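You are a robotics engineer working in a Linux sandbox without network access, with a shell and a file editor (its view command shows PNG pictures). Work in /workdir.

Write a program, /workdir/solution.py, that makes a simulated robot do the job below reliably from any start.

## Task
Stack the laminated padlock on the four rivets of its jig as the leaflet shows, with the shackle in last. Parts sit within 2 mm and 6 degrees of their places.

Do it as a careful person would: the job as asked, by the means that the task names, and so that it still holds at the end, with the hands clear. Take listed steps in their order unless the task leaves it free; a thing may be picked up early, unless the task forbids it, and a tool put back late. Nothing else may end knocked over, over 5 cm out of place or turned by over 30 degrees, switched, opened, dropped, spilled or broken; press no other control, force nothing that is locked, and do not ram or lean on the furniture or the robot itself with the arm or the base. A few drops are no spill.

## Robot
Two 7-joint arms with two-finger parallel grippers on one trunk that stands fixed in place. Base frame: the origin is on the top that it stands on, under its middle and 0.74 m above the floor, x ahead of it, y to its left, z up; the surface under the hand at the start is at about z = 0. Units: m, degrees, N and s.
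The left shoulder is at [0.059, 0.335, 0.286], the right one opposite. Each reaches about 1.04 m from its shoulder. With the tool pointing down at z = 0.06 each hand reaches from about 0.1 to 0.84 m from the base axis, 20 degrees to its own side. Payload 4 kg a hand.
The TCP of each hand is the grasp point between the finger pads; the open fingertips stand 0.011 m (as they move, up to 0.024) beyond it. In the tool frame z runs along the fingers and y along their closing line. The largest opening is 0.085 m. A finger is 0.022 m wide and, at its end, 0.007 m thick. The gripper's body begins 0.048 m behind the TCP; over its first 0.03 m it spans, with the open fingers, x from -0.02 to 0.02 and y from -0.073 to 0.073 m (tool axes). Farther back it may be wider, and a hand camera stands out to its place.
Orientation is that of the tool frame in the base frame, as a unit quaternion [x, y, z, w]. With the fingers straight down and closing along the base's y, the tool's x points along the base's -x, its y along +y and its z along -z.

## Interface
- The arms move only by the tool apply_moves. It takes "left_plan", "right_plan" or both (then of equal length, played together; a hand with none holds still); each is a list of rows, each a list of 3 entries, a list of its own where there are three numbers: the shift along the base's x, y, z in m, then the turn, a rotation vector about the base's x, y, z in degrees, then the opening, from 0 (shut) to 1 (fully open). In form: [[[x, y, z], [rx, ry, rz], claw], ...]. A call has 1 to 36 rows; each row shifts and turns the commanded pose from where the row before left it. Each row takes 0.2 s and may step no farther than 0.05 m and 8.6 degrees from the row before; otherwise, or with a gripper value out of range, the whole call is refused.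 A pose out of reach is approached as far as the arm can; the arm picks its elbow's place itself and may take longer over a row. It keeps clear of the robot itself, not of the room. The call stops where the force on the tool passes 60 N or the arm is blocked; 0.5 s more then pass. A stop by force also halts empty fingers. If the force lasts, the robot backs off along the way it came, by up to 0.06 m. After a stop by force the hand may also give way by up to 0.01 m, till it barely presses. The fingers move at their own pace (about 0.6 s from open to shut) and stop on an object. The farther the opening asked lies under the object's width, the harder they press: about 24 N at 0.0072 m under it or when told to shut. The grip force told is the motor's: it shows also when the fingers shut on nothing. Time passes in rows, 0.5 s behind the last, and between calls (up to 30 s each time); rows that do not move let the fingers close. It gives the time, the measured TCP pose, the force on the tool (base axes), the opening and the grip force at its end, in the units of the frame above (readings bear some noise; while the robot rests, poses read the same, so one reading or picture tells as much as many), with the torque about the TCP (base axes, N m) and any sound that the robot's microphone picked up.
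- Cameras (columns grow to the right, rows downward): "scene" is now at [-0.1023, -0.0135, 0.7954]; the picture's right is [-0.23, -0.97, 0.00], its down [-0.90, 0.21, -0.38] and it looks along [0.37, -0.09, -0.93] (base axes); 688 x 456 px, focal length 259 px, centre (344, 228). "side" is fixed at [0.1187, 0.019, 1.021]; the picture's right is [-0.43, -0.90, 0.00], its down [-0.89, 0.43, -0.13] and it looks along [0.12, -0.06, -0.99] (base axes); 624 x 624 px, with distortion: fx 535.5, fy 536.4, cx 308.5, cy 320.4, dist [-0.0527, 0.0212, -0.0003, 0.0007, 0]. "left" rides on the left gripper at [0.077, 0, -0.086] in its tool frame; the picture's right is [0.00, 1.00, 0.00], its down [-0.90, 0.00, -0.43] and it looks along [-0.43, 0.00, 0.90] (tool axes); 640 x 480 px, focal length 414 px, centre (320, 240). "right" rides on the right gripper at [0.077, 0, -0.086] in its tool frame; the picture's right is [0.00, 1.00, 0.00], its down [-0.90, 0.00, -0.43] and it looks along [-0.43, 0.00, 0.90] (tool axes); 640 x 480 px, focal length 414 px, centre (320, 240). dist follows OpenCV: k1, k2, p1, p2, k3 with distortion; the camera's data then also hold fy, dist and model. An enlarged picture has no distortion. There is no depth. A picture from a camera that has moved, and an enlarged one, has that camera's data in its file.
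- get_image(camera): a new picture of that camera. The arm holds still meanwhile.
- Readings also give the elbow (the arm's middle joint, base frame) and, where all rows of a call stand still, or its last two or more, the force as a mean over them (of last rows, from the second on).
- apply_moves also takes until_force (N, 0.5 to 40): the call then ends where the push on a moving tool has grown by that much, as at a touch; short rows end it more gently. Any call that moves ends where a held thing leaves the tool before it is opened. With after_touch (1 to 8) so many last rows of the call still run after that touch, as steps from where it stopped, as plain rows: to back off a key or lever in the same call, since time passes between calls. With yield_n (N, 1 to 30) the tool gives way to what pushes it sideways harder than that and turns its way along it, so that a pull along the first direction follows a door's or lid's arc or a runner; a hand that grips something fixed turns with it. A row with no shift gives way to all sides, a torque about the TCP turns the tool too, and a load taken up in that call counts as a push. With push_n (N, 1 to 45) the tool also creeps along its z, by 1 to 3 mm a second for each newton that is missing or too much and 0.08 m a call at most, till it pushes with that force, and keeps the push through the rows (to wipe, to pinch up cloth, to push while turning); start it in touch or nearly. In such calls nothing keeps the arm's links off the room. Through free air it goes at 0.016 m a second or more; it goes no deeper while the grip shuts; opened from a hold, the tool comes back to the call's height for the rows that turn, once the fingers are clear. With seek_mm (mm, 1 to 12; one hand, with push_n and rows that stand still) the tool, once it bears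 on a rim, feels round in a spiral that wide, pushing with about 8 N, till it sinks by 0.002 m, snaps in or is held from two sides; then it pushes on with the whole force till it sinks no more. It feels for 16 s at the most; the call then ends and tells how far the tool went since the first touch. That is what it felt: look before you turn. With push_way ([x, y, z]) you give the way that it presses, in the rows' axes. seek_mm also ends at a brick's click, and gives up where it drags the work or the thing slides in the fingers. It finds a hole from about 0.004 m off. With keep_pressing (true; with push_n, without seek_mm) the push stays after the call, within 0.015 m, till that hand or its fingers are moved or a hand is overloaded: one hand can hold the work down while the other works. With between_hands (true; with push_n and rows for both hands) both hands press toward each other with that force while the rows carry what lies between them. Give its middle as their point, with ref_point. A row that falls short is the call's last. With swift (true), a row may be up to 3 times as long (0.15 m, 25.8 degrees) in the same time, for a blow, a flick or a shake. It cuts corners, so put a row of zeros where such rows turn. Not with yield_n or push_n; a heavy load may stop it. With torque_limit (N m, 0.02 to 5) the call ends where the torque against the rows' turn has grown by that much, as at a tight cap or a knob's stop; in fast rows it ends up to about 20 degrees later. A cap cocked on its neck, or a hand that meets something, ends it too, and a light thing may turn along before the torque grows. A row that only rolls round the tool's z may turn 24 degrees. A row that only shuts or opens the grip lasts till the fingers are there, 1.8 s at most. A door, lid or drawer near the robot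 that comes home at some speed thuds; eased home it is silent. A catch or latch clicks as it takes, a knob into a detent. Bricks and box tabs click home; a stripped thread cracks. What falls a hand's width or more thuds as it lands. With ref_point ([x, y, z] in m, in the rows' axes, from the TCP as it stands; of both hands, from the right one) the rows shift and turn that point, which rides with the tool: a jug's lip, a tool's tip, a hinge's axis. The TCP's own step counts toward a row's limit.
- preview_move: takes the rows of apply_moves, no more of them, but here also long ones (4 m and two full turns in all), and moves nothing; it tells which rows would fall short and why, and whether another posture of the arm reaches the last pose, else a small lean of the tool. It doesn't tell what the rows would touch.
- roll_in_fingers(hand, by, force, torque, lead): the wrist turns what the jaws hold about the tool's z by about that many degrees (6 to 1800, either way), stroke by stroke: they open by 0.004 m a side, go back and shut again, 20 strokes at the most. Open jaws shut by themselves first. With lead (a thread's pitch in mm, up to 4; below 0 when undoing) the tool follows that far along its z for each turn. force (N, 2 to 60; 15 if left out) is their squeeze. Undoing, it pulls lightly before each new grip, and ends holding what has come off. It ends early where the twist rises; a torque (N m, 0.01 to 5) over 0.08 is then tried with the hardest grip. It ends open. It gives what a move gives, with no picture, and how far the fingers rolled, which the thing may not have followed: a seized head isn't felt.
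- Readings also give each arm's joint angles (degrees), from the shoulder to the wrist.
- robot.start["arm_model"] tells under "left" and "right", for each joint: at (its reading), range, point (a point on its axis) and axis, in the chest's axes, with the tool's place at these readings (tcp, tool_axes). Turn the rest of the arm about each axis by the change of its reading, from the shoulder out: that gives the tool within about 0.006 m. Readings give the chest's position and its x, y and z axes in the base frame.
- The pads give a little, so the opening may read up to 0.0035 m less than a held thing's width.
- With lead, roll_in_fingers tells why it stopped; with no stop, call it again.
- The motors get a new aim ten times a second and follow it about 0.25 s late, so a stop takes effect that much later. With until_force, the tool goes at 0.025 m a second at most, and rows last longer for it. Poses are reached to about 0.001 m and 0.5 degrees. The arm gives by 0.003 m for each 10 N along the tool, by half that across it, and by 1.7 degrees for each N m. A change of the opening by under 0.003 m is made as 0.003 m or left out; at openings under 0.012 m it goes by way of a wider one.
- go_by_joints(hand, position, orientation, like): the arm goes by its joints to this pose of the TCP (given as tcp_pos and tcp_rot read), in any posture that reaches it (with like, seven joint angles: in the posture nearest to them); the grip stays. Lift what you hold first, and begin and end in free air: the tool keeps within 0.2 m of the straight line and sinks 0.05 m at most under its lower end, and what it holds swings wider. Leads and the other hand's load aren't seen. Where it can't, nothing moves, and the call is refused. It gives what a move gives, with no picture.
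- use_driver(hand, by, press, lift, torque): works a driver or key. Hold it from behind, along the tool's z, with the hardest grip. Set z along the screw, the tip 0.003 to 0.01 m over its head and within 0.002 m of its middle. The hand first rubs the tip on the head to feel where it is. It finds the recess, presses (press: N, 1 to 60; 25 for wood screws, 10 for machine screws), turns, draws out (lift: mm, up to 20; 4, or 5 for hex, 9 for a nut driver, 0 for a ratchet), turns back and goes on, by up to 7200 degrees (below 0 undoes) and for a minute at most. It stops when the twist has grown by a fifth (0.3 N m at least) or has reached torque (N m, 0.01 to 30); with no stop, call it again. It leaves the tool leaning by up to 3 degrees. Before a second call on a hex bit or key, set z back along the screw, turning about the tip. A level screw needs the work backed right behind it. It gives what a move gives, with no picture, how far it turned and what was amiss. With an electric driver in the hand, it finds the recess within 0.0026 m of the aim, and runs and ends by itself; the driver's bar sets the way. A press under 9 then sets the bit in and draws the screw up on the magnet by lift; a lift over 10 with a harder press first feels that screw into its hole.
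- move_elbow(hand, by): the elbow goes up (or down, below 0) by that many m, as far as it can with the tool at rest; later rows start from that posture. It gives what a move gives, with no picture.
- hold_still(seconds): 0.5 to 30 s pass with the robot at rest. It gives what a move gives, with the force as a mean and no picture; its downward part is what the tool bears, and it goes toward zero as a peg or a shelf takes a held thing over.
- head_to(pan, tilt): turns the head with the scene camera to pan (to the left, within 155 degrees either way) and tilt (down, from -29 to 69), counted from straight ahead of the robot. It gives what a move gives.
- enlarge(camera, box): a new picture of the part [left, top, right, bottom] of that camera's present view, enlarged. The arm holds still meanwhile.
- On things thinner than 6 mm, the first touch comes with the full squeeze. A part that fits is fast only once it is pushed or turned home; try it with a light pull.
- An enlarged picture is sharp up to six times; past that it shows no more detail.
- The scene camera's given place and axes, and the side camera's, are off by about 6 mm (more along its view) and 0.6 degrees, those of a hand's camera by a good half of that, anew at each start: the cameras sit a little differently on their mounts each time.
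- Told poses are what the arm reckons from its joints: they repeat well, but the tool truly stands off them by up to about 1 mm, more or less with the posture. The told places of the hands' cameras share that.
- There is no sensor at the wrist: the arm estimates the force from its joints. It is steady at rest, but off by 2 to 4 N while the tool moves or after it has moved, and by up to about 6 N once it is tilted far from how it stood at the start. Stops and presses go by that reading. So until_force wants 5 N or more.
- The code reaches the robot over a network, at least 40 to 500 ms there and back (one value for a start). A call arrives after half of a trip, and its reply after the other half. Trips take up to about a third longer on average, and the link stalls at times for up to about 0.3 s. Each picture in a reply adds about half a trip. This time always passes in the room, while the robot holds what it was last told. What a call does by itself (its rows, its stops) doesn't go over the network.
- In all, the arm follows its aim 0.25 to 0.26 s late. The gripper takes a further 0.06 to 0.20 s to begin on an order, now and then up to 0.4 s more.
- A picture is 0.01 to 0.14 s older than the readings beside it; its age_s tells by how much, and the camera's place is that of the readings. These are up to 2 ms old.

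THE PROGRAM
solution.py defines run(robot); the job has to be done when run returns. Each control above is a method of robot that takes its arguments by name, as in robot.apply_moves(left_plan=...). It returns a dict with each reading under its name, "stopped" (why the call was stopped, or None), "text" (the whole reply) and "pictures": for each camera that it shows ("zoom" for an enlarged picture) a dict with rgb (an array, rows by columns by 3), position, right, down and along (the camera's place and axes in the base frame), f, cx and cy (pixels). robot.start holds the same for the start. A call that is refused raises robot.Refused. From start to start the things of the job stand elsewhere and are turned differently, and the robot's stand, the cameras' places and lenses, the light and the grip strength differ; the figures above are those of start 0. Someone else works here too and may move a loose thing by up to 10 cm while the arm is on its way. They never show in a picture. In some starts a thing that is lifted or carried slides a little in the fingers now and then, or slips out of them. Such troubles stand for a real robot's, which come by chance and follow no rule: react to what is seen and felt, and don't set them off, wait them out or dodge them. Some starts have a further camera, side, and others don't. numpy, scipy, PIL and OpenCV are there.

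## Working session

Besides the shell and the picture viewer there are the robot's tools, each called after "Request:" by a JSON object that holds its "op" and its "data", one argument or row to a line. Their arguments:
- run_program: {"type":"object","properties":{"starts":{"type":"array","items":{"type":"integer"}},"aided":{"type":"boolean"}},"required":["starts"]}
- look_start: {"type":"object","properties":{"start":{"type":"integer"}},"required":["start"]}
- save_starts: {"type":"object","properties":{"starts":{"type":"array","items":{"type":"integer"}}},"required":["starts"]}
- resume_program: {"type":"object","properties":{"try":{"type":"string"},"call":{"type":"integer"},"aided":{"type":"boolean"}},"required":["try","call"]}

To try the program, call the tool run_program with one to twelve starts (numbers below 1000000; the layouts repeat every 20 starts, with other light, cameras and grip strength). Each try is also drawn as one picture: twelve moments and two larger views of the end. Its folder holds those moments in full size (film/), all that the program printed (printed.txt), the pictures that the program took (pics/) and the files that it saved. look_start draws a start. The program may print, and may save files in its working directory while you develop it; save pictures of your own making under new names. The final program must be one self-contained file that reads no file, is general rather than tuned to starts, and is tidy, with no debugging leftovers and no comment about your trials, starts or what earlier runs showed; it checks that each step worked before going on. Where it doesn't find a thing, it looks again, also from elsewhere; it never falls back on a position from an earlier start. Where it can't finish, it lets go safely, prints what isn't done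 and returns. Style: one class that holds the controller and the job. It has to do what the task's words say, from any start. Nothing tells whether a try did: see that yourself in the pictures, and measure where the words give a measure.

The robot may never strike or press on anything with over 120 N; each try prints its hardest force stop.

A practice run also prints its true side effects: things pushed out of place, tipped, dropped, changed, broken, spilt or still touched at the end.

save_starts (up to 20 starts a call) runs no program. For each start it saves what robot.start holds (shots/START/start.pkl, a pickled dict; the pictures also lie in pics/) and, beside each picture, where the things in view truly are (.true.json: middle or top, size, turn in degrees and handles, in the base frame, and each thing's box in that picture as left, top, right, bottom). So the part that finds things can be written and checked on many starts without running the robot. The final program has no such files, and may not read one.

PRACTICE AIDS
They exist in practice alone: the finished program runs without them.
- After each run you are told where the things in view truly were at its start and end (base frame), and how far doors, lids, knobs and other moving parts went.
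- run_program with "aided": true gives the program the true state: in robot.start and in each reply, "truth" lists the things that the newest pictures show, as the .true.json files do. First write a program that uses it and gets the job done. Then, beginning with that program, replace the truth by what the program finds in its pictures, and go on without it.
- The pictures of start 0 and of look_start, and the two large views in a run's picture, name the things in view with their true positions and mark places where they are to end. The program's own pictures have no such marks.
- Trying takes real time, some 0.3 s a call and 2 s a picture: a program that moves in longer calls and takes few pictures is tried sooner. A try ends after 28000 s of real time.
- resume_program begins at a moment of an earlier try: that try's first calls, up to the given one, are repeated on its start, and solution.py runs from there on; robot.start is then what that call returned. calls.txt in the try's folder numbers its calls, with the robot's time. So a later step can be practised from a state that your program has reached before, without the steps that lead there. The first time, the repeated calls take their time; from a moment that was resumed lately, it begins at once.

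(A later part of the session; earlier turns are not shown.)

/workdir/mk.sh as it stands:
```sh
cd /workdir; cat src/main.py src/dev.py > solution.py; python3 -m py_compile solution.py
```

```bash
cd /workdir && sh mk.sh && wc -l src/main.py && sed -n 1,420p src/main.py
```

```text
1316 src/main.py
"""Stack the laminated padlock on the four rivets of its jig.

Lengths are in mm, angles in degrees, and poses are 4 x 4 matrices in the base
frame. A part's origin is the middle of its underside, with x along its length.

The hand cameras, calibrated on the finger pads, do all the seeing: colour tells
where a part may lie, and its modelled edges, fitted to the picture, tell what it
is and how it lies. The same fit measures each part in the fingers against the
jig before it is lowered, and on the stack after it is let go.
"""
from collections import Counter, namedtuple
from contextlib import suppress
from functools import lru_cache, partial
from itertools import islice, product

import cv2
import numpy as np
from numpy.linalg import inv, norm
from scipy.spatial.transform import Rotation


# ---------------------------------------------------------------------- poses

def shift(x=0., y=0., z=0.):
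    pose = np.eye(4)
    pose[:3, 3] = x, y, z
    return pose


def turn(axes, angles):
    pose = np.eye(4)
    pose[:3, :3] = Rotation.from_euler(axes, angles, degrees=True).as_matrix()
    return pose


def carry(pose, points):
    return np.asarray(points) @ pose[:3, :3].T + pose[:3, 3]


def gap(to, start):
    """The shift and the rotation vector that lead from one pose to another."""
    rotation = Rotation.from_matrix(to[:3, :3] @ start[:3, :3].T)
    return np.r_[to[:3, 3] - start[:3, 3], rotation.as_rotvec(degrees=True)]


def nudge(pose, step):
    """The pose moved by a step of the form that gap gives."""
    moved = shift(*pose[:3, 3] + step[:3])
    moved[:3, :3] = Rotation.from_rotvec(step[3:], degrees=True).as_matrix() @ pose[:3, :3]
    return moved


def unit(vectors):
    return vectors / norm(vectors, axis=-1, keepdims=True)


# --------------------------------------------------------------------- shapes

# A shape is a tuple of these. A prism is a rounded rectangle drawn out along z,
# with a chamfer at either end (None where that end shows no edge).
Prism = namedtuple('Prism', 'x y half_x half_y radius bottom top chamfers holes',
                   defaults=((0, 0), ()))
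Bow = namedtuple('Bow', 'span radius z')
Line = namedtuple('Line', 'start end count')
EDGE_STEP = 1.2


def rod(x, y, radius, bottom, top, chamfers=(0, 0)):
    return Prism(x, y, radius, radius, radius, bottom, top, chamfers)


def plan_distance(prism, points):
    x = np.abs(points[..., 0] - prism.x) - prism.half_x + prism.radius
    y = np.abs(points[..., 1] - prism.y) - prism.half_y + prism.radius
    return corner_distance(x, y) - prism.radius


def corner_distance(a, b):
    return np.hypot(np.maximum(a, 0), np.maximum(b, 0)) + np.minimum(np.maximum(a, b), 0)


def distance(shape, points):
    """The signed distance of points from a shape."""
    nearest, z = np.full(points.shape[:-1], 1e3), points[..., 2]
    for piece in shape:
        if isinstance(piece, Bow):
            radial = np.hypot(points[..., 0], np.maximum(z - piece.z, 0)) - piece.span
            aside = np.hypot(points[..., 1], np.minimum(z - piece.z, 0))
            nearest = np.minimum(nearest, np.hypot(radial, aside) - piece.radius)
        elif isinstance(piece, Prism):
            plan = plan_distance(piece, points)
            for hole in piece.holes:
                plan = np.maximum(plan, -plan_distance(hole, points))
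            height = np.maximum(piece.bottom - z, z - piece.top)
            nearest = np.minimum(nearest, corner_distance(plan, height))
    return nearest


@lru_cache(maxsize=512)
def outline(prism, step):
    """Points round a prism's plan, and their outward normals."""
    half = np.array([prism.half_x, prism.half_y])
    straight = half - prism.radius
    count = max(int(1.57 * prism.radius / step), 2 if straight.any() else 5)
    points, normals = [], []
    for side, (x, y) in enumerate(((1, 0), (0, 1), (-1, 0), (0, -1))):
        angle = (side + (np.arange(count) + .5) / count) * np.pi / 2
        outward = np.c_[np.cos(angle), np.sin(angle)]
        length = straight[1 - side % 2]
        along = np.linspace(-length, length, 2 * int(2 * length / step) + 1)[1::2]
        points += [np.sign(outward) * straight + prism.radius * outward,
                   half * (x, y) + np.outer(along, (-y, x))]
        normals += [outward, np.tile((x, y), (len(along), 1))]
    return np.vstack(points) + (prism.x, prism.y), np.vstack(normals)


def bow_line(bow, step):
    """Points along the middle of a bow, and their tangents."""
    angle = np.linspace(0, np.pi, int(np.pi * bow.span / step))
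    x, z = np.cos(angle), np.sin(angle)
    return np.c_[bow.span * x, 0 * x, bow.z + bow.span * z], np.c_[-z, 0 * x, x]


@lru_cache(maxsize=64)
def skin(shape, step=4.):
    """Points spread over the outside of a shape."""
    points = []
    for piece in shape:
        if isinstance(piece, Bow):
            middle, tangents = bow_line(piece, step)
            for offset in (np.cross(tangents, (0, 1, 0)), np.array([0, 1, 0])):
                points += [middle + piece.radius * offset, middle - piece.radius * offset]
        else:
            plan = outline(piece, step)[0]
            heights = np.linspace(piece.bottom, piece.top, int((piece.top - piece.bottom) / step) + 2)
            points += [np.c_[plan, np.full(len(plan), z)] for z in heights]
    return np.vstack(points)


def rim_edges(prism, side, eye, step):
    """Yield the rims of a prism (side 1) or of a hole (side -1) that show from the eye."""
    plan, normals = outline(prism, step)
    normals = side * normals
    outside = ((eye[:2] - plan) * normals).sum(1)
    for z, chamfer, up in zip((prism.bottom, prism.top), prism.chamfers, (-1, 1)):
        if chamfer is not None:
            above = (eye[2] - z) * up
            wall, face, bevel = outside > 0, above > 0, outside + above > 0
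            inset = chamfer * np.where(wall, bevel & ~face, ~bevel)
            points = np.c_[plan - normals * inset[:, None], z - up * (chamfer - inset)]
            yield points[wall | face], np.c_[-normals[:, 1], normals[:, 0], 0 * inset][wall | face]


def flank_edges(prism, eye, step):
    """Yield the two sides of a prism's silhouette."""
    low, high = (chamfer or 0 for chamfer in prism.chamfers)
    z = np.arange(prism.bottom + low + .8, prism.top - high - .4, step)
    straight = np.array([prism.half_x, prism.half_y]) - prism.radius
    for corner, side in product(product((1, -1), repeat=2), (1, -1)):
        centre = (prism.x, prism.y) + straight * corner
        x, y = eye[:2] - centre
        if len(z) > 3 and np.hypot(x, y) > 1.5 * prism.radius:
            angle = np.arctan2(y, x) + side * np.arccos(prism.radius / np.hypot(x, y))
            outward = np.array([np.cos(angle), np.sin(angle)])
            if (outward * corner > 0).all():
                foot = centre + prism.radius * outward
                yield np.c_[np.tile(foot, (len(z), 1)), z], np.tile((0., 0., 1.), (len(z), 1))


def edges(shape, eye, step=EDGE_STEP):
    """Points and tangents of the edges that a shape turns to the eye."""
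    found = []
    for piece in shape:
        if isinstance(piece, Line):
            tangent = unit(np.subtract(piece.end, piece.start))
            found.append((np.linspace(*piece), np.tile(tangent, (piece.count, 1))))
        elif isinstance(piece, Bow):
            middle, tangents = bow_line(piece, step)
            aside = piece.radius * unit(np.cross(tangents, eye - middle))
            found += [(middle + aside, tangents), (middle - aside, tangents)]
        else:
            found += rim_edges(piece, 1, eye, step)
            for hole in piece.holes:
                found += rim_edges(hole, -1, eye, step)
            found += flank_edges(piece, eye, step)
    return tuple(np.vstack(column) for column in zip(*found))


def hidden(points, eye, shape, margin, reach):
    """Which points have the shape between them and the eye, within reach of them."""
    steps = np.r_[.7, 1.4, np.arange(2.2, 12, 1.2), np.arange(13, reach, 3)]
    rays = points[:, None] + unit(eye - points)[:, None] * steps[:, None]
    return (distance(shape, rays) < margin).any(1)


# ---------------------------------------------------------------- the padlock

RIVETS = tuple(product((26.6, -26.6), (11.5, -11.5)))
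RIVET_TOP = 68.
JIG_TOP = 16.
LEVELS = np.array([0., 9., 17.])  # the table, the boards on it, the rails on those


def plate(*holes, size=(32, 17, 4.7), thickness=4, chamfer=.45):
    """A plate with the four rivet holes and further ones, given as the plans of prisms."""
    depth = (0, thickness, (chamfer, chamfer))
    plans = [(x, y, 2.4, 2.4, 2.4) for x, y in RIVETS] + list(holes)
    return (Prism(0, 0, *size, *depth, tuple(Prism(*plan, *depth) for plan in plans)),)


PINS = tuple(rod(x, y, 2, JIG_TOP, RIVET_TOP, (None, 1.5)) for x, y in RIVETS)
SHAPES = {
    'jig': (Prism(0, 0, 55, 37.5, 3, 0, JIG_TOP - 1, (None, 0)),
            Prism(0, 0, 54, 36.5, 2, 0, JIG_TOP, (None, 0)), *PINS),
    'bumper': plate((0, 0, 8.35, 8.35, 8.35), size=(35, 20, 7), thickness=7, chamfer=.9),
    'body plate': plate((0, 0, 8.4, 8.4, 8.4)),
    'window plate': plate((0, 0, 24.4, 6, 1.2)),
    'top plate': plate((19.1, 0, 5.1, 5.1, 5.1), (-19.1, 0, 5.1, 5.1, 5.1)),
    'core': (rod(0, 0, 7.95, 0, 27, (.7, .7)), rod(0, 0, 2.5, 27, 34, (None, 1.3))),
    'bar': (Prism(0, 0, 13.45, 5.5, 2, 0, 12, (.9, .9), (rod(0, 0, 2.9, 0, 12, (.85, .85)),)),),
    'shackle': (rod(19.1, 0, 4.7, 0, 48.3, (1, None)), rod(-19.1, 0, 4.7, 0, 48.3, (1, None)),
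                Bow(19.1, 4.7, 48.3)),
}
PLATES = ('body plate', 'window plate', 'top plate')
LAYERS = ('bumper', *PLATES)
SHACKLE_BLOCK = (Prism(0, 0, 34, 14, 2, 0, 14, (None, 0)),)  # in which the shackle stands
LEAFLET = (Prism(150, 0, 150, 210, 1, -130, 0),)  # from its lower edge up its slope
LEAFLET_SLOPE = 63.

# The leaflet's steps: each part, and the height at which it sits on the jig.
STEPS = (('bumper', 16), *(('body plate', z) for z in range(23, 43, 4)), ('core', 16),
         ('window plate', 43), ('bar', 43), ('window plate', 47), ('window plate', 51),
         ('top plate', 55), ('top plate', 59), ('shackle', 43))



def raised(shape, z):
    return tuple(p._replace(bottom=p.bottom + z, top=p.top + z, holes=raised(p.holes, z)) for p in shape)


def stack(count):
    """The stack after so many steps, as a shape with only its uppermost edges, and its height."""
    layers = [raised(SHAPES[kind], seat) for kind, seat in STEPS[:count] if kind in LAYERS]
    if not layers:
        return SHAPES['jig'][:2], JIG_TOP
    (top,) = layers[-1]
    return (top, Prism(0, 0, 32, 17, 4.7, JIG_TOP, top.bottom, (None, None))), top.top


# How a part is held: its width for each direction of the jaws' closing line (the
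# first is preferred), the height of the grip, and how far below that the fingers end.
Hold = namedtuple('Hold', 'widths height depth')
HOLDS = {
    'bumper': Hold({0: 70, 90: 40}, 3.5, 3.5),
    **dict.fromkeys(PLATES, Hold({0: 64, 90: 34}, 2, 5.5)),
    'core': Hold(dict.fromkeys(range(0, 180, 30), 16), 23, 4),
    'bar': Hold({90: 11, 0: 27}, 8.5, 3.5),
    'shackle': Hold({0: 47.6}, 40, 9),
}

UPRIGHT, ON_SIDE, ON_END = np.eye(4), turn('x', 90), turn('y', 90)


def spun(rests, yaws=(0, -5, 5)):
    return tuple(turn('z', yaw) @ rest for rest in rests for yaw in yaws)


# How things show from above: the kinds that look alike, their colour, the height of what
# shows that colour, the ways they may rest (the first of these gives the footprint), and
# the least shares of the footprint and of the edges that must be seen.
Look = namedtuple('Look', 'kinds colour height rests footprint edges', defaults=(.35, .48))
LOOKS = (Look(('jig',), 'jig', 16, spun([UPRIGHT]), .65, .33),
         Look(('bumper',), 'blue', 17, spun([UPRIGHT])),
         Look(PLATES, 'metal', 15, spun([UPRIGHT])),
         Look(('core',), 'yellow', 17, (UPRIGHT, *spun([ON_SIDE], range(0, 360, 15)))),
         Look(('bar',), 'red', 12, spun([UPRIGHT, ON_SIDE, ON_END], range(0, 180, 15))),
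         Look(('shackle',), 'grey', 74, spun([UPRIGHT], (0, -6, 6, -12, 12))),
         Look(('shackle',), 'grey', 12, spun([ON_SIDE], (0, -6, 6, -12, 12))))
ANY_WAY = spun([turn(axis, lean) for axis in 'xy' for lean in range(-90, 91, 15)], np.arange(0, 180, 7.5))

# The workplace as a grid of points, and the points over it from which it is searched.
GRID_STEP = 1.5
GRID = np.dstack(np.meshgrid(np.arange(100, 630, GRID_STEP), np.arange(-580, 580, GRID_STEP), indexing='ij'))
LOOKOUTS = ((350, 330, 450), (350, 90, 450), (270, 200, 380), (420, 200, 380),
            (420, 420, 380), (300, 0, 380), (300, 450, 380))

# ------------------------------------------------------------------ the robot

SIDES = {'left': 1, 'right': -1}
SHOULDERS = {hand: np.array([60., 333. * side, 286.]) for hand, side in SIDES.items()}
UPPER_ARM, FOREARM, WRIST = 421., 314., 310.
JOINT_RANGE = np.array([(-125, 3, -90, 18, -91, -112, -163), (125, 95, 90, 142, 91, 112, 163)])
JOINT_EASE = np.array([20, 8, 1, 20, 50, 12, 25])  # this near its end a joint is strained
COLUMNS = (rod(60, 330, 48, 0, 380), rod(60, -330, 48, 0, 380), rod(0, 0, 55, 0, 800))
FULL_OPENING = 85.
DOWN = turn('y', 180)
MOUNT = shift(76.8, 0, -85.9) @ turn('YZ', (-25.53, 90))  # a hand's camera in its tool frame
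TRAVEL_HEIGHT = 145.
TILTS = (0, 10, -10, 20, -20, 32, -32, 37, -37, 45, -45, 53, -53, 58, -58)
TOUCH = 7.  # N


def tip(opening):
    """How far the fingertips stand beyond the TCP; they swing on links of 57 mm."""
    return np.sqrt(57 ** 2 - (opening / 2 - 5) ** 2) - 32.2


def fingers(opening):
    """Pad, backing and linkage of both fingers, in the tool frame."""
    y, z = opening / 2, tip(opening)
    return tuple(piece for side in (1, -1) for piece in (
        Prism(0, side * (y + 3.3), 11, 3.3, .5, z - 38, z),
        Prism(0, side * (y + 10.5), 8, 4, .5, z - 45, z - 6.5),
        Prism(0, side * (y + 19), 16, 18, 1, z - 70, z - 39)))


def gripper_body(opening):
    """Palm, wrist and camera, in the tool frame."""
    return (Prism(0, 0, 20, 73, 5, -80, tip(opening) - 57), rod(0, 0, 45, -350, -75),
            Prism(75, 0, 33, 32, 20, -130, -72))


def pad_edges(opening):
    """The straight edges that the finger pads show to the hand's camera."""
    z, lines = tip(opening), []
    for side in (1, -1):
        face, seam, back, near, far = side * (opening / 2 + np.array([0, 1.43, 6.5, 2.2, 5.8]))
        lines += [Line((-11, face, z - 30), (-11, face, z - 6), 20),
                  Line((-6, face, z), (6, face, z), 14),
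                  Line((11, seam, z - 35), (11, seam, z - 6), 20),
                  Line((11, back, z - 35), (11, back, z - 6), 20),
                  Line((11, near, z - 37.5), (11, far, z - 37.5), 10),
                  Line((9, near, z - .67), (9, far, z - .67), 10)]
    return tuple(lines)


Picture = namedtuple('Picture', 'rgb pose focal centre slopes muted', defaults=(False,))
Fit = namedtuple('Fit', 'evidence score pose')
Part = namedtuple('Part', 'kind pose')
Grip = namedtuple('Grip', 'direction width tilt')
Plan = namedtuple('Plan', 'cost hand part grip goal final')


class PadlockJob:
    """The controller of both arms, and the job that it does with them."""

    def __init__(self, robot):
        self.robot = robot
        self.tool, self.opening, self.joints = {}, {}, {}
        self.read(robot.start)
        self.aim = dict(self.tool)
        self.asked = dict.fromkeys(SIDES, FULL_OPENING)
        self.mount_errors = {hand: [] for hand in SIDES}
        self.working = None  # the hand that is out of its parking place
        self.jig = None
        self.leaflet = None
        self.paper = np.empty((0, 2))  # where the leaflet was seen, cast on the table
        self.bare = np.zeros(GRID.shape[:2], bool)  # where the table was seen to be free
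        self.loose = []
        self.carried = None  # the plan whose part is in the fingers
        self.done = 0
        self.setbacks = Counter()

    # ------------------------------------------------------------------ the job

    def run(self):
        try:
            self.set_out()
            while self.done < len(STEPS):
                self.setbacks['tries'] += 1
                if self.setbacks['tries'] > 15:
                    raise RuntimeError(f'the {STEPS[self.done][0]} did not get to its place')
                self.advance()
            print('The padlock is stacked.')
        except (RuntimeError, self.robot.Refused) as trouble:
            print(f'Stopped: {trouble}. Not stacked:', ', '.join(kind for kind, _ in STEPS[self.done:]))
        with suppress(RuntimeError, self.robot.Refused):
            self.put_back()
            self.change_to(None)

    def set_out(self):
        """Bring both arms into their working posture, calibrate the cameras and survey."""
        for hand in SIDES:
            self.move(hand, [shift(z=max(350 - self.aim[hand][2, 3], 0)) @ self.aim[hand]])
        for hand, side in SIDES.items():
            self.straighten(hand, self.view(hand, 350, 330 * side))
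        for hand, side in SIDES.items():
            self.change_to(hand)
            for y in (330, 90):
                self.travel(hand, self.view(hand, 350, y * side))
                self.scan(hand)

    def advance(self):
        """One try at bringing the next part to its seat, or a move nearer to it."""
        step, (kind, _) = self.done, STEPS[self.done]
        if not self.search(kind, self.wanted()[kind] - 1):
            raise RuntimeError('the jig was not found' if self.jig is None else f'no {kind} was found')
        if self.done > step:
            return
        unseen, plan = self.missing()[kind], self.choose(kind)
        if plan is None:
            self.setbacks['plans'] += 1
            near = next(self.middle(part) for part in self.loose if part.kind == kind)
            self.loose = [part for part in self.loose if norm(self.middle(part) - near) > 80]
        else:
            held = self.pick(plan)
            if held is not None:
                self.insert(plan, held) if plan.final else self.set_down(plan, held, plan.goal)
            near = self.tool[plan.hand][:3, 3]
        self.search(kind, unseen, near)

    def pick(self, plan):
        """Take the part as planned; gives its pose in the tool frame, or None."""
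        hand, (kind, expected), grip = plan.hand, plan.part, plan.grip
        self.setbacks[hand, grip] += 1
        self.set_jaws(hand, self.wide(grip))
        if not self.travel(hand, self.hover(self.grasp(plan.part, grip))):
            return None
        self.loose = [part for part in self.loose if part is not plan.part]
        part = self.inspect(hand, plan.part)
```

```bash
cd /workdir && sed -n 420,860p src/main.py
```

```text
        part = self.inspect(hand, plan.part)
        if part is None:
            return None
        grasp = self.grasp(part, grip)
        if part.kind != kind or norm(gap(part.pose, expected)[3:]) > 12 or \
                self.clearance(grasp, self.wide(grip)) < self.least_room() - .5:
            self.loose.append(part)
            return None
        reached = self.feel(hand, [grasp @ shift(z=-35), grasp @ shift(z=-10), grasp], (8, 5, 2))
        held = inv(self.tool[hand]) @ part.pose
        if reached:
            self.squeeze(hand, grip.width - 10)
        if not (reached and self.holds(hand, grip)):
            self.let_go(hand, self.wide(grip))
            self.loose.append(part)
            return None
        self.carried = plan._replace(part=part)
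        self.move(hand, [shift(z=20) @ self.aim[hand]], 8)
        return shift(y=-carry(held, (0, 0, HOLDS[kind].height))[1]) @ held

    def insert(self, plan, gripped):
        """Line the held part up over the rivets, lower it and let go; failing that, take it back."""
        hand, on_jig = plan.hand, inv(self.jig) @ plan.goal
        rise = shift(z=RIVET_TOP + 8 - on_jig[2, 3])
        if self.holds(hand, plan.grip):
            self.travel(hand, rise @ plan.goal @ inv(gripped), 35)
        for aside in ((0, 0), (0, 0), (-1, 0), (1, 0), (0, 1), (0, -1), (-2, 0), (2, 0)):
            held = self.line_up(plan, gripped, rise @ on_jig)
            if held is None:
                break
            seated = self.jig @ on_jig @ inv(held)
            if self.lower(plan, shift(*seated[:2, :2] @ aside) @ seated):
                self.carried = None
            if not (self.carried and self.holds(hand, plan.grip)):
                self.set_jaws(hand, plan.grip.width + 5)
            self.move(hand, [shift(z=(rise @ seated - self.aim[hand])[2, 3]) @ self.aim[hand]], 10)
            if not self.carried:
                self.confirm(hand)
                return
        self.put_back()

    def line_up(self, plan, gripped, on_jig):
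        """Bring the held part to a pose on the jig by sight; gives its pose in the tool, or None."""
        hand = plan.hand
        for _ in range(4):
            held = self.measure(hand, plan.part.kind, gripped) if self.holds(hand, plan.grip) else None
            if held is None:
                return None
            there = self.jig @ on_jig @ inv(held)
            if norm(gap(there, self.tool[hand])) < 3:
                break
            self.move(hand, [there], 10)
        return held

    def lower(self, plan, seated):
        """Go down till the part or the fingertips land; tells whether that was low enough."""
        hand, left_over = plan.hand, self.left_over(seated, plan.grip)
        ways = [(RIVET_TOP + 4 - STEPS[self.done][1], 2), (self.way_in() + 2, 4), (left_over - 3, 2)]
        for force in (TOUCH, 2 * TOUCH, 2 * TOUCH):
            before = self.tool[hand][2, 3] - seated[2, 3]
            heights, steps = zip(*[way for way in ways if way[0] < before] or ways[-1:])
            self.move(hand, [shift(z=height) @ seated for height in heights], steps, force)
            height = self.tool[hand][2, 3] - seated[2, 3]
            if not self.holds(hand, plan.grip):
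                break
            if height < left_over + 2.8:
                return True
            if force > TOUCH and before - height < 1.5:
                break
        return False

    def confirm(self, hand):
        """Look whether the part of this step sits on its seat, and if so count the step as done."""
        kind, seat = STEPS[self.done]
        goal = self.jig @ shift(z=seat)
        cloud = np.vstack([carry(goal, skin(SHAPES[kind])), carry(self.jig, skin(stack(self.done)[0] + PINS))])
        picture = self.look(hand, cloud, 6)
        screens = [self.own_fingers(hand), (PINS, self.jig), self.stack_screen()]
        guesses = [shift(z=z) @ goal for z in (0, 2, -2, 4, -4, 7)]
        _, score, pose = self.locate(picture, SHAPES[kind], guesses, 1.6, (1, 1, 4, 3, 3, 3), screens)
        # A picture tells less about the distance along its line of sight than across it.
        sight = unit(self.middle(Part(kind, goal)) - picture.pose[:3, 3])
        error = gap(pose, goal)
        along, across = abs(error[:3] @ sight), norm(np.cross(error[:3], sight))
        if score < .35 or along > (2.3 if kind in PLATES else 6) or across > 2 or norm(error[3:]) > 6:
            return False
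        if kind in LAYERS:
            self.place_jig(pose @ shift(z=-seat))
        self.done += 1
        self.setbacks.clear()
        return True

    def set_down(self, plan, held, pose):
        """Put the held part down away from the jig."""
        hand, there = plan.hand, pose @ inv(held)
        if self.holds(hand, plan.grip):
            self.travel(hand, shift(z=30) @ there, 35)
        if self.holds(hand, plan.grip):
            self.feel(hand, [shift(z=8) @ there, shift(z=-1.5) @ there], (5, 1.5))
            self.let_go(hand, self.wide(plan.grip))
            self.loose.append(Part(plan.part.kind, pose))
        self.carried = None

    def put_back(self):
        """Return the part in the fingers, if there is one, to where it was taken from."""
        plan = self.carried
        if plan:
            self.set_down(plan, inv(self.grasp(plan.part, plan.grip)) @ plan.part.pose, plan.part.pose)

    def way_in(self):
        """How far above its seat the part of this step begins to be guided."""
        kind, seat = STEPS[self.done]
        return (RIVET_TOP if kind in LAYERS else max(self.stack_top(), seat + 7)) - seat

    def left_over(self, seated, grip):
        """How far short of a tool pose the fingertips land on the stack."""
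        tips = carry(seated, skin(fingers(grip.width)))[:, 2].min() - self.jig[2, 3]
        return max(self.stack_top() - tips, 0)

    def stack_top(self):
        return stack(self.done)[1]

    # ----------------------------------------------------------------- planning

    def choose(self, kind):
        """The cheapest plan that brings a part of this kind on, by a detour if need be."""
        parts, spots = [part for part in self.loose if part.kind == kind], self.free_spots()
        direct = self.uncrowded([plan for part in parts for plan in self.onward(part, spots)], 12)
        return self.first_in_reach(direct) or self.first_in_reach(self.detours(parts[0], spots))

    def onward(self, part, spots):
        """The ways to take a part to its seat, or to stand it up on a spot if it is lying."""
        seat = self.jig @ shift(z=STEPS[self.done][1])
        plans = list(self.plans(part, [seat, seat @ turn('z', 180)], True))
        if abs(part.pose[2, 2]) < .7 and part.kind != 'shackle':
            standing = [shift(*spot) @ turn('z', yaw) for spot in spots for yaw in range(0, 360, 45)]
            plans += self.plans(part, standing, False)
        return plans

    def detours(self, part, spots):
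        """The ways to lay a part on a spot, turned so that there is a way onward from there."""
        plans = []
        for spot, yaw in product(spots, range(0, 360, 45)):
            laid = self.resting(Part(part.kind, turn('z', yaw) @ self.squared(part)), spot, 0)
            for after in self.uncrowded(self.onward(Part(part.kind, laid), [spot]), 2, part)[:1]:
                plans += [plan._replace(cost=plan.cost + after.cost) for plan in self.plans(part, [laid], False)]
        return self.uncrowded(plans, 12)

    def free_spots(self):
        """A few points of the bare table with room round them, near the jig by preference."""
        room = GRID_STEP * cv2.distanceTransform(np.pad(self.bare, 1).astype(np.uint8), cv2.DIST_L2, 5)[1:-1, 1:-1]
        for part in self.known():
            room = np.minimum(room, norm(GRID - self.middle(part)[:2], axis=2) - 35)
        merit = np.minimum(room, 60) - norm((GRID - self.jig[:2, 3]) * (1, .4), axis=2) / 20
        spots = []
        while len(spots) < 4 and merit[room > 35].max(initial=-np.inf) > -np.inf:
            spots.append(GRID[room > 35][merit[room > 35].argmax()])
            merit[norm(GRID - spots[-1], axis=2) < 130] = -np.inf
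        return spots

    def plans(self, part, goals, final):
        """Yield the ways, with their costs, to take a part to one of some poses."""
        hold = HOLDS[part.kind]
        preferred = next(iter(hold.widths.values()))
        for (line, width), flip, tilt in product(hold.widths.items(), (0, 180), TILTS):
            grip, slope = Grip(line + flip, width, tilt), abs((part.pose @ turn('z', line))[2, 0])
            if slope > .45:
                continue
            grasp, ends = self.grasp(part, grip), goals
            if final and part.kind == 'core':  # it is round: only the fingers need be square
                ends = [goal @ turn('z', angle - line) for goal in goals for angle in (0, 90)]
            for hand in SIDES:
                taking = (max(self.strain(hand, grasp), self.strain(hand, self.hover(grasp)))
                          + 3 * (hand != self.working) + 3 * (width != preferred) + 10 * slope
                          + 2 * self.setbacks[hand, grip] + abs(tilt) / 5)
                for goal in ends if taking < np.inf else ():
                    there = goal @ inv(part.pose) @ grasp
                    lean = np.degrees(np.arccos(np.clip(-there[2, 2], -1, 1)))
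                    cost = taking + self.strain(hand, there) + lean / 5 if lean < 60 else np.inf
                    if cost < np.inf:
                        rolls = [self.polar(hand, pose)[3] for pose in (self.aim[hand], grasp, there)]
                        yield Plan(cost + np.abs(np.diff(rolls)).sum() / 120, hand, part, grip, goal, final)

    def uncrowded(self, plans, count, but=None):
        """About so many of the cheapest plans that touch nothing, with crowding in their costs."""
        clear, taking = [], {}
        for plan in sorted(plans, key=lambda plan: plan.cost):
            if len(clear) >= 3 * count or (len(clear) >= count and plan.cost > clear[0].cost + 8):
                break
            grasp, key = self.grasp(plan.part, plan.grip), (id(plan.part), plan.grip)
            if key not in taking:
                poses = [grasp @ shift(z=-back) for back in (0, 25, 50, 70)]
                taking[key] = self.crowding(poses, self.wide(plan.grip), but or plan.part)
            there = plan.goal @ inv(plan.part.pose) @ grasp
            if plan.final:
                short = self.left_over(there, plan.grip)
                there, held_fast = shift(z=short) @ there, short < self.way_in() - 3.5
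            else:
                held_fast = carry(there, skin(fingers(plan.grip.width)))[:, 2].min() > -1
            if taking[key] < np.inf and held_fast:
                putting = self.crowding([there, shift(z=25) @ there], plan.grip.width + 5, but or plan.part)
                if putting < np.inf:
                    clear.append(plan._replace(cost=plan.cost + max(taking[key], putting)))
        return sorted(clear, key=lambda plan: plan.cost)

    def first_in_reach(self, plans):
        for plan in plans:
            self.change_to(plan.hand)
            if self.in_reach(plan):
                return plan
        return None

    def grasp(self, part, grip):
        """The tool pose that makes this grip on a part."""
        hold = HOLDS[part.kind]
        point = carry(part.pose, (0, 0, hold.height))
        closing = (part.pose @ turn('z', grip.direction))[:3, 0]
        ahead = unit(np.cross(closing, (0, 0, 1)))
        frame = shift(*point)
        frame[:3, :3] = np.c_[ahead, closing, np.cross(ahead, closing)]
        lowest, lying = self.lowest(part), abs(part.pose[2, 2]) < .7
        floor = LEVELS[1] if abs(lowest - LEVELS[2]) < 3 else lowest
        depth = min(7 if lying else hold.depth, point[2] - floor - abs(closing[2]) * (grip.width / 2 + 7))
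        # Set the lowest corner of the pads that deep, with their overlap centred on the point.
        depth = max(depth, 1)
        sin, cos = np.sin(np.radians(abs(grip.tilt))), np.cos(np.radians(grip.tilt))
        overlap = min(depth / max(sin * cos, 1e-6), 22 / cos)
        along = (11 * cos + depth * sin / cos - overlap / 2) * np.sign(grip.tilt)
        pose = frame @ shift(along, 0, 11 * sin - depth) @ turn('y', 180 - grip.tilt) @ shift(z=-tip(grip.width))
        if lying and pose[:3, 2] @ part.pose[:3, 2] < -.4:  # fit to stand it up: stay above its underside
            beyond = -carry(inv(part.pose) @ pose, skin(fingers(grip.width)))[:, 2].min()
            pose = shift(*part.pose[:3, 2] * max(beyond + .7, 0)) @ pose
        return pose

    @staticmethod
    def hover(grasp):
        return grasp @ shift(z=-70)

    @staticmethod
    def wide(grip):
        return min(grip.width + 11, FULL_OPENING)

    @staticmethod
    def lowest(part):
        return carry(part.pose, skin(SHAPES[part.kind]))[:, 2].min()

    @staticmethod
    def middle(part):
        points = skin(SHAPES[part.kind])
        return carry(part.pose, (points.min(0) + points.max(0)) / 2)

    def resting(self, part, spot, level):
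        """A part's pose, shifted so that it rests on a level with its middle over a spot."""
        return shift(*spot - self.middle(part)[:2], level - self.lowest(part)) @ part.pose

    def least_room(self):
        """The least room asked round the fingers; where no plan is found, they may nudge things."""
        return .5 - 1.5 * min(self.setbacks['plans'], 3)

    def crowding(self, poses, opening, but):
        """A cost for how near some poses take the hand to other things; infinite if it touches."""
        room, cost = np.inf, 0
        for pose in poses:
            room = min(room, self.clearance(pose, opening, but))
            if room < self.least_room():
                return np.inf
            body = carry(pose, skin(gripper_body(opening), 15.))
            cost = max(cost, 6 * (distance(COLUMNS, body).min() < 5))
        return cost + max(5 - room, 0)

    def clearance(self, pose, opening, but=None):
        """The room between the hand and everything known, less a margin for the large things."""
        over_jig = norm(pose[:2, 3] - self.jig[:2, 3]) < 45
        things = [carry(self.jig, skin(PINS if over_jig else SHAPES['jig'] + self.stack_screen()[0]))]
        for part in self.loose:
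            if part is not but:
                things.append(carry(part.pose, skin(SHAPES[part.kind])))
            if part.kind == 'shackle' and part.pose[2, 2] > .9:
                things.append(carry(part.pose, skin(SHACKLE_BLOCK)))
        room = distance(fingers(opening) + gripper_body(opening), carry(inv(pose), np.vstack(things))).min()
        return min(room, self.headroom(pose, opening))

    def headroom(self, pose, opening):
        """The room left by the table, the leaflet and the bounds of the workplace."""
        body = carry(pose, skin(gripper_body(opening), 15.))
        room = [body[:, 2].min() - 22, 665 - np.abs(body[:, 1]).max()]
        if self.jig is not None:
            room.append(self.jig[0, 3] + 325 - body[:, 0].max())
        if self.leaflet is not None:
            points = np.vstack([body, carry(pose, skin(fingers(opening), 15.))])
            room.append(distance(LEAFLET, carry(inv(self.leaflet), points)).min() - 10)
        return min(room)

    def in_reach(self, plan):
        """Ask the arm whether it can follow a plan from where it stands."""
        hand, grasp = plan.hand, self.grasp(plan.part, plan.grip)
        there = plan.goal @ inv(plan.part.pose) @ grasp
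        poses = self.route(hand, self.aim[hand], self.hover(grasp)) + [grasp] + self.route(hand, grasp, there)
        try:
            reply = self.robot.preview_move(**{hand + '_plan': self.rows(hand, poses, 1e4, 90)})
        except self.robot.Refused:
            return False
        return 'every row is in reach' in reply['text']

    # ---------------------------------------------------------- arms and fingers

    def read(self, reply):
        for hand in SIDES:
            self.tool[hand] = shift(*np.multiply(reply[hand + '_tcp_pos'], 1000))
            self.tool[hand][:3, :3] = Rotation.from_quat(reply[hand + '_tcp_rot']).as_matrix()
            self.opening[hand] = reply[hand + '_opening'] * 1000
            self.joints[hand] = np.array(reply[hand + '_joint angles'])

    def rows(self, hand, poses, steps, swing=8.):
        rows = []
        for start, end, step in zip([self.aim[hand]] + poses, poses, np.broadcast_to(steps, len(poses))):
            way = gap(end, start)
            count = int(max(norm(way[:3]) / step, norm(way[3:]) / swing)) + 1
            row = [(way[:3] / count / 1000).tolist(), (way[3:] / count).tolist(),
                   float(self.asked[hand] / FULL_OPENING)]
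            rows += [row] * count
        return rows

    def move(self, hand, poses, steps=45., touch=None):
        """Go through poses, by at most so many mm a row; tells whether the hand arrived."""
        rows = self.rows(hand, poses, steps)
        options = {'until_force': touch} if touch else {}
        for first in range(0, len(rows), 36):
            reply = self.robot.apply_moves(**{hand + '_plan': rows[first:first + 36]}, **options)
            self.read(reply)
            if reply['stopped']:
                break
        miss = gap(self.tool[hand], poses[-1])
        arrived = not reply['stopped'] and norm(miss) < 3
        self.aim[hand] = nudge(poses[-1], miss / 2) if arrived else self.tool[hand]
        return arrived

    def feel(self, hand, poses, steps):
        """Go through poses unless something is in the way; tells whether the hand got near."""
        for _ in range(2):
            self.move(hand, poses, steps, TOUCH)
            short = norm(gap(self.tool[hand], poses[-1])[:3])
            if short < 2:
                break
            poses, steps = poses[-1:], steps[-1:]
        return short < 5

    def set_jaws(self, hand, opening):
        """Bring empty fingers to an opening."""
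        for _ in range(3):
            self.asked[hand] = opening
            if abs(self.opening[hand] - opening) < 2:
                return
            self.move(hand, [self.aim[hand]] * 2)
        if abs(self.opening[hand] - opening) > 3.5:
            raise RuntimeError(f'the {hand} fingers do not follow')

    def squeeze(self, hand, opening):
        self.asked[hand] = max(opening, 0)
        self.move(hand, [self.aim[hand]] * 3)

    def holds(self, hand, grip):
        return abs(self.opening[hand] - grip.width) < 3.5

    def let_go(self, hand, opening):
        """Open the fingers and draw them away along their length."""
        self.set_jaws(hand, opening)
        self.move(hand, [self.aim[hand] @ shift(z=-45)], 12)

    @staticmethod
    def posture(hand, pose):
        """The joint angles that reach a pose with the elbow up; the left arm mirrors the right."""
        mirror = np.diag([1., -SIDES[hand], 1.])
        x, y, z = mirror @ (carry(pose, (0, 0, -WRIST)) - SHOULDERS[hand])
        far = np.clip(norm((x, y, z)), UPPER_ARM - FOREARM + 1, UPPER_ARM + FOREARM - .1)
        bearing, lift, bend = np.degrees([
            np.arctan2(y, x),
            np.arctan2(np.hypot(x, y), z) - np.arccos((far ** 2 + UPPER_ARM ** 2 - FOREARM ** 2) / (2 * far * UPPER_ARM)),
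            np.arccos((far ** 2 - UPPER_ARM ** 2 - FOREARM ** 2) / (2 * UPPER_ARM * FOREARM))])
        wrist = turn('ZY', (bearing, lift + bend))[:3, :3].T @ mirror @ pose[:3, :3] @ mirror
        twist = np.degrees(np.arctan(wrist[1, 2] / (wrist[0, 2] or 1e-9)))
        rest = turn('z', -twist)[:3, :3] @ wrist
        flex, roll = np.degrees([np.arctan2(rest[0, 2], rest[2, 2]), np.arctan2(rest[1, 0], rest[1, 1])])
        return np.array([bearing, lift, 0, bend, -twist, flex, -roll % 360 - 180])

    def strain(self, hand, pose):
        """A cost for how near a pose takes the joints to their ends; infinite beyond them."""
        joints = self.posture(hand, pose)
        room = np.minimum(joints - JOINT_RANGE[0], JOINT_RANGE[1] - joints)
        return 3 * np.maximum(1 - room / JOINT_EASE, 0).sum() if room.min() > 0 else np.inf

    @staticmethod
    def polar(hand, pose):
        """A pose as the wrist's range and bearing, the TCP's height, and yaw, roll and tilt."""
        x, y, _ = carry(pose, (0, 0, -WRIST)) - SHOULDERS[hand]
        bearing = np.degrees(np.arctan2(y, x))
        yaw, roll, tilt = Rotation.from_matrix((pose @ DOWN)[:3, :3]).as_euler('ZXY', degrees=True)
        yaw = bearing + SIDES[hand] * (SIDES[hand] * (yaw - bearing) % 360)
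        return np.array([np.hypot(x, y), bearing, pose[2, 3], yaw, roll, tilt])

    @staticmethod
    def from_polar(hand, polar):
        pose, bearing = shift(z=polar[2]) @ turn('ZXY', polar[3:]) @ DOWN, np.radians(polar[1])
        wrist = SHOULDERS[hand][:2] + polar[0] * np.array([np.cos(bearing), np.sin(bearing)])
        pose[:2, 3] = wrist + WRIST * pose[:2, 2]
        return pose

    def route(self, hand, start, end):
        """Poses that lead up, round the shoulder without winding the wrist, and down."""
        options = []
        for height, reach in product((TRAVEL_HEIGHT, 220, 300), (1000, 400, 300)):
            first, last = self.polar(hand, start), self.polar(hand, end)
            first[2], last[2] = max(first[2], height), max(last[2], height)
            count = int(np.abs((last - first) / (100, 12, 100, 30, 20, 20)).max()) + 2
            way = np.linspace(first, last, count)
            way[:, 0] = np.minimum(way[:, 0], reach)
            poses = [self.from_polar(hand, polar) for polar in (first, *way, last)]
            room = min(self.headroom(pose, 60) for pose in poses[1:-1])
            options.append((room, poses[1:-1] if reach == 1000 else poses))
            if room > 0:
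                break
        return max(options, key=lambda option: option[0])[1] + [end]

    def travel(self, hand, pose, step=45.):
        return self.move(hand, self.route(hand, self.aim[hand], pose), step)

    def straighten(self, hand, pose):
        """Go to a pose by the joints, so as to end with the elbow up and the wrist unwound."""
        try:
            self.read(self.robot.go_by_joints(
                hand=hand, position=(pose[:3, 3] / 1000).tolist(),
                orientation=Rotation.from_matrix(pose[:3, :3]).as_quat().tolist(),
                like=self.posture(hand, pose).tolist()))
        except self.robot.Refused:
            return False
        self.aim[hand] = self.tool[hand]
        return True

    def change_to(self, hand):
        """Park the hand at work, unless it is this one."""
        if self.working not in (None, hand):
```

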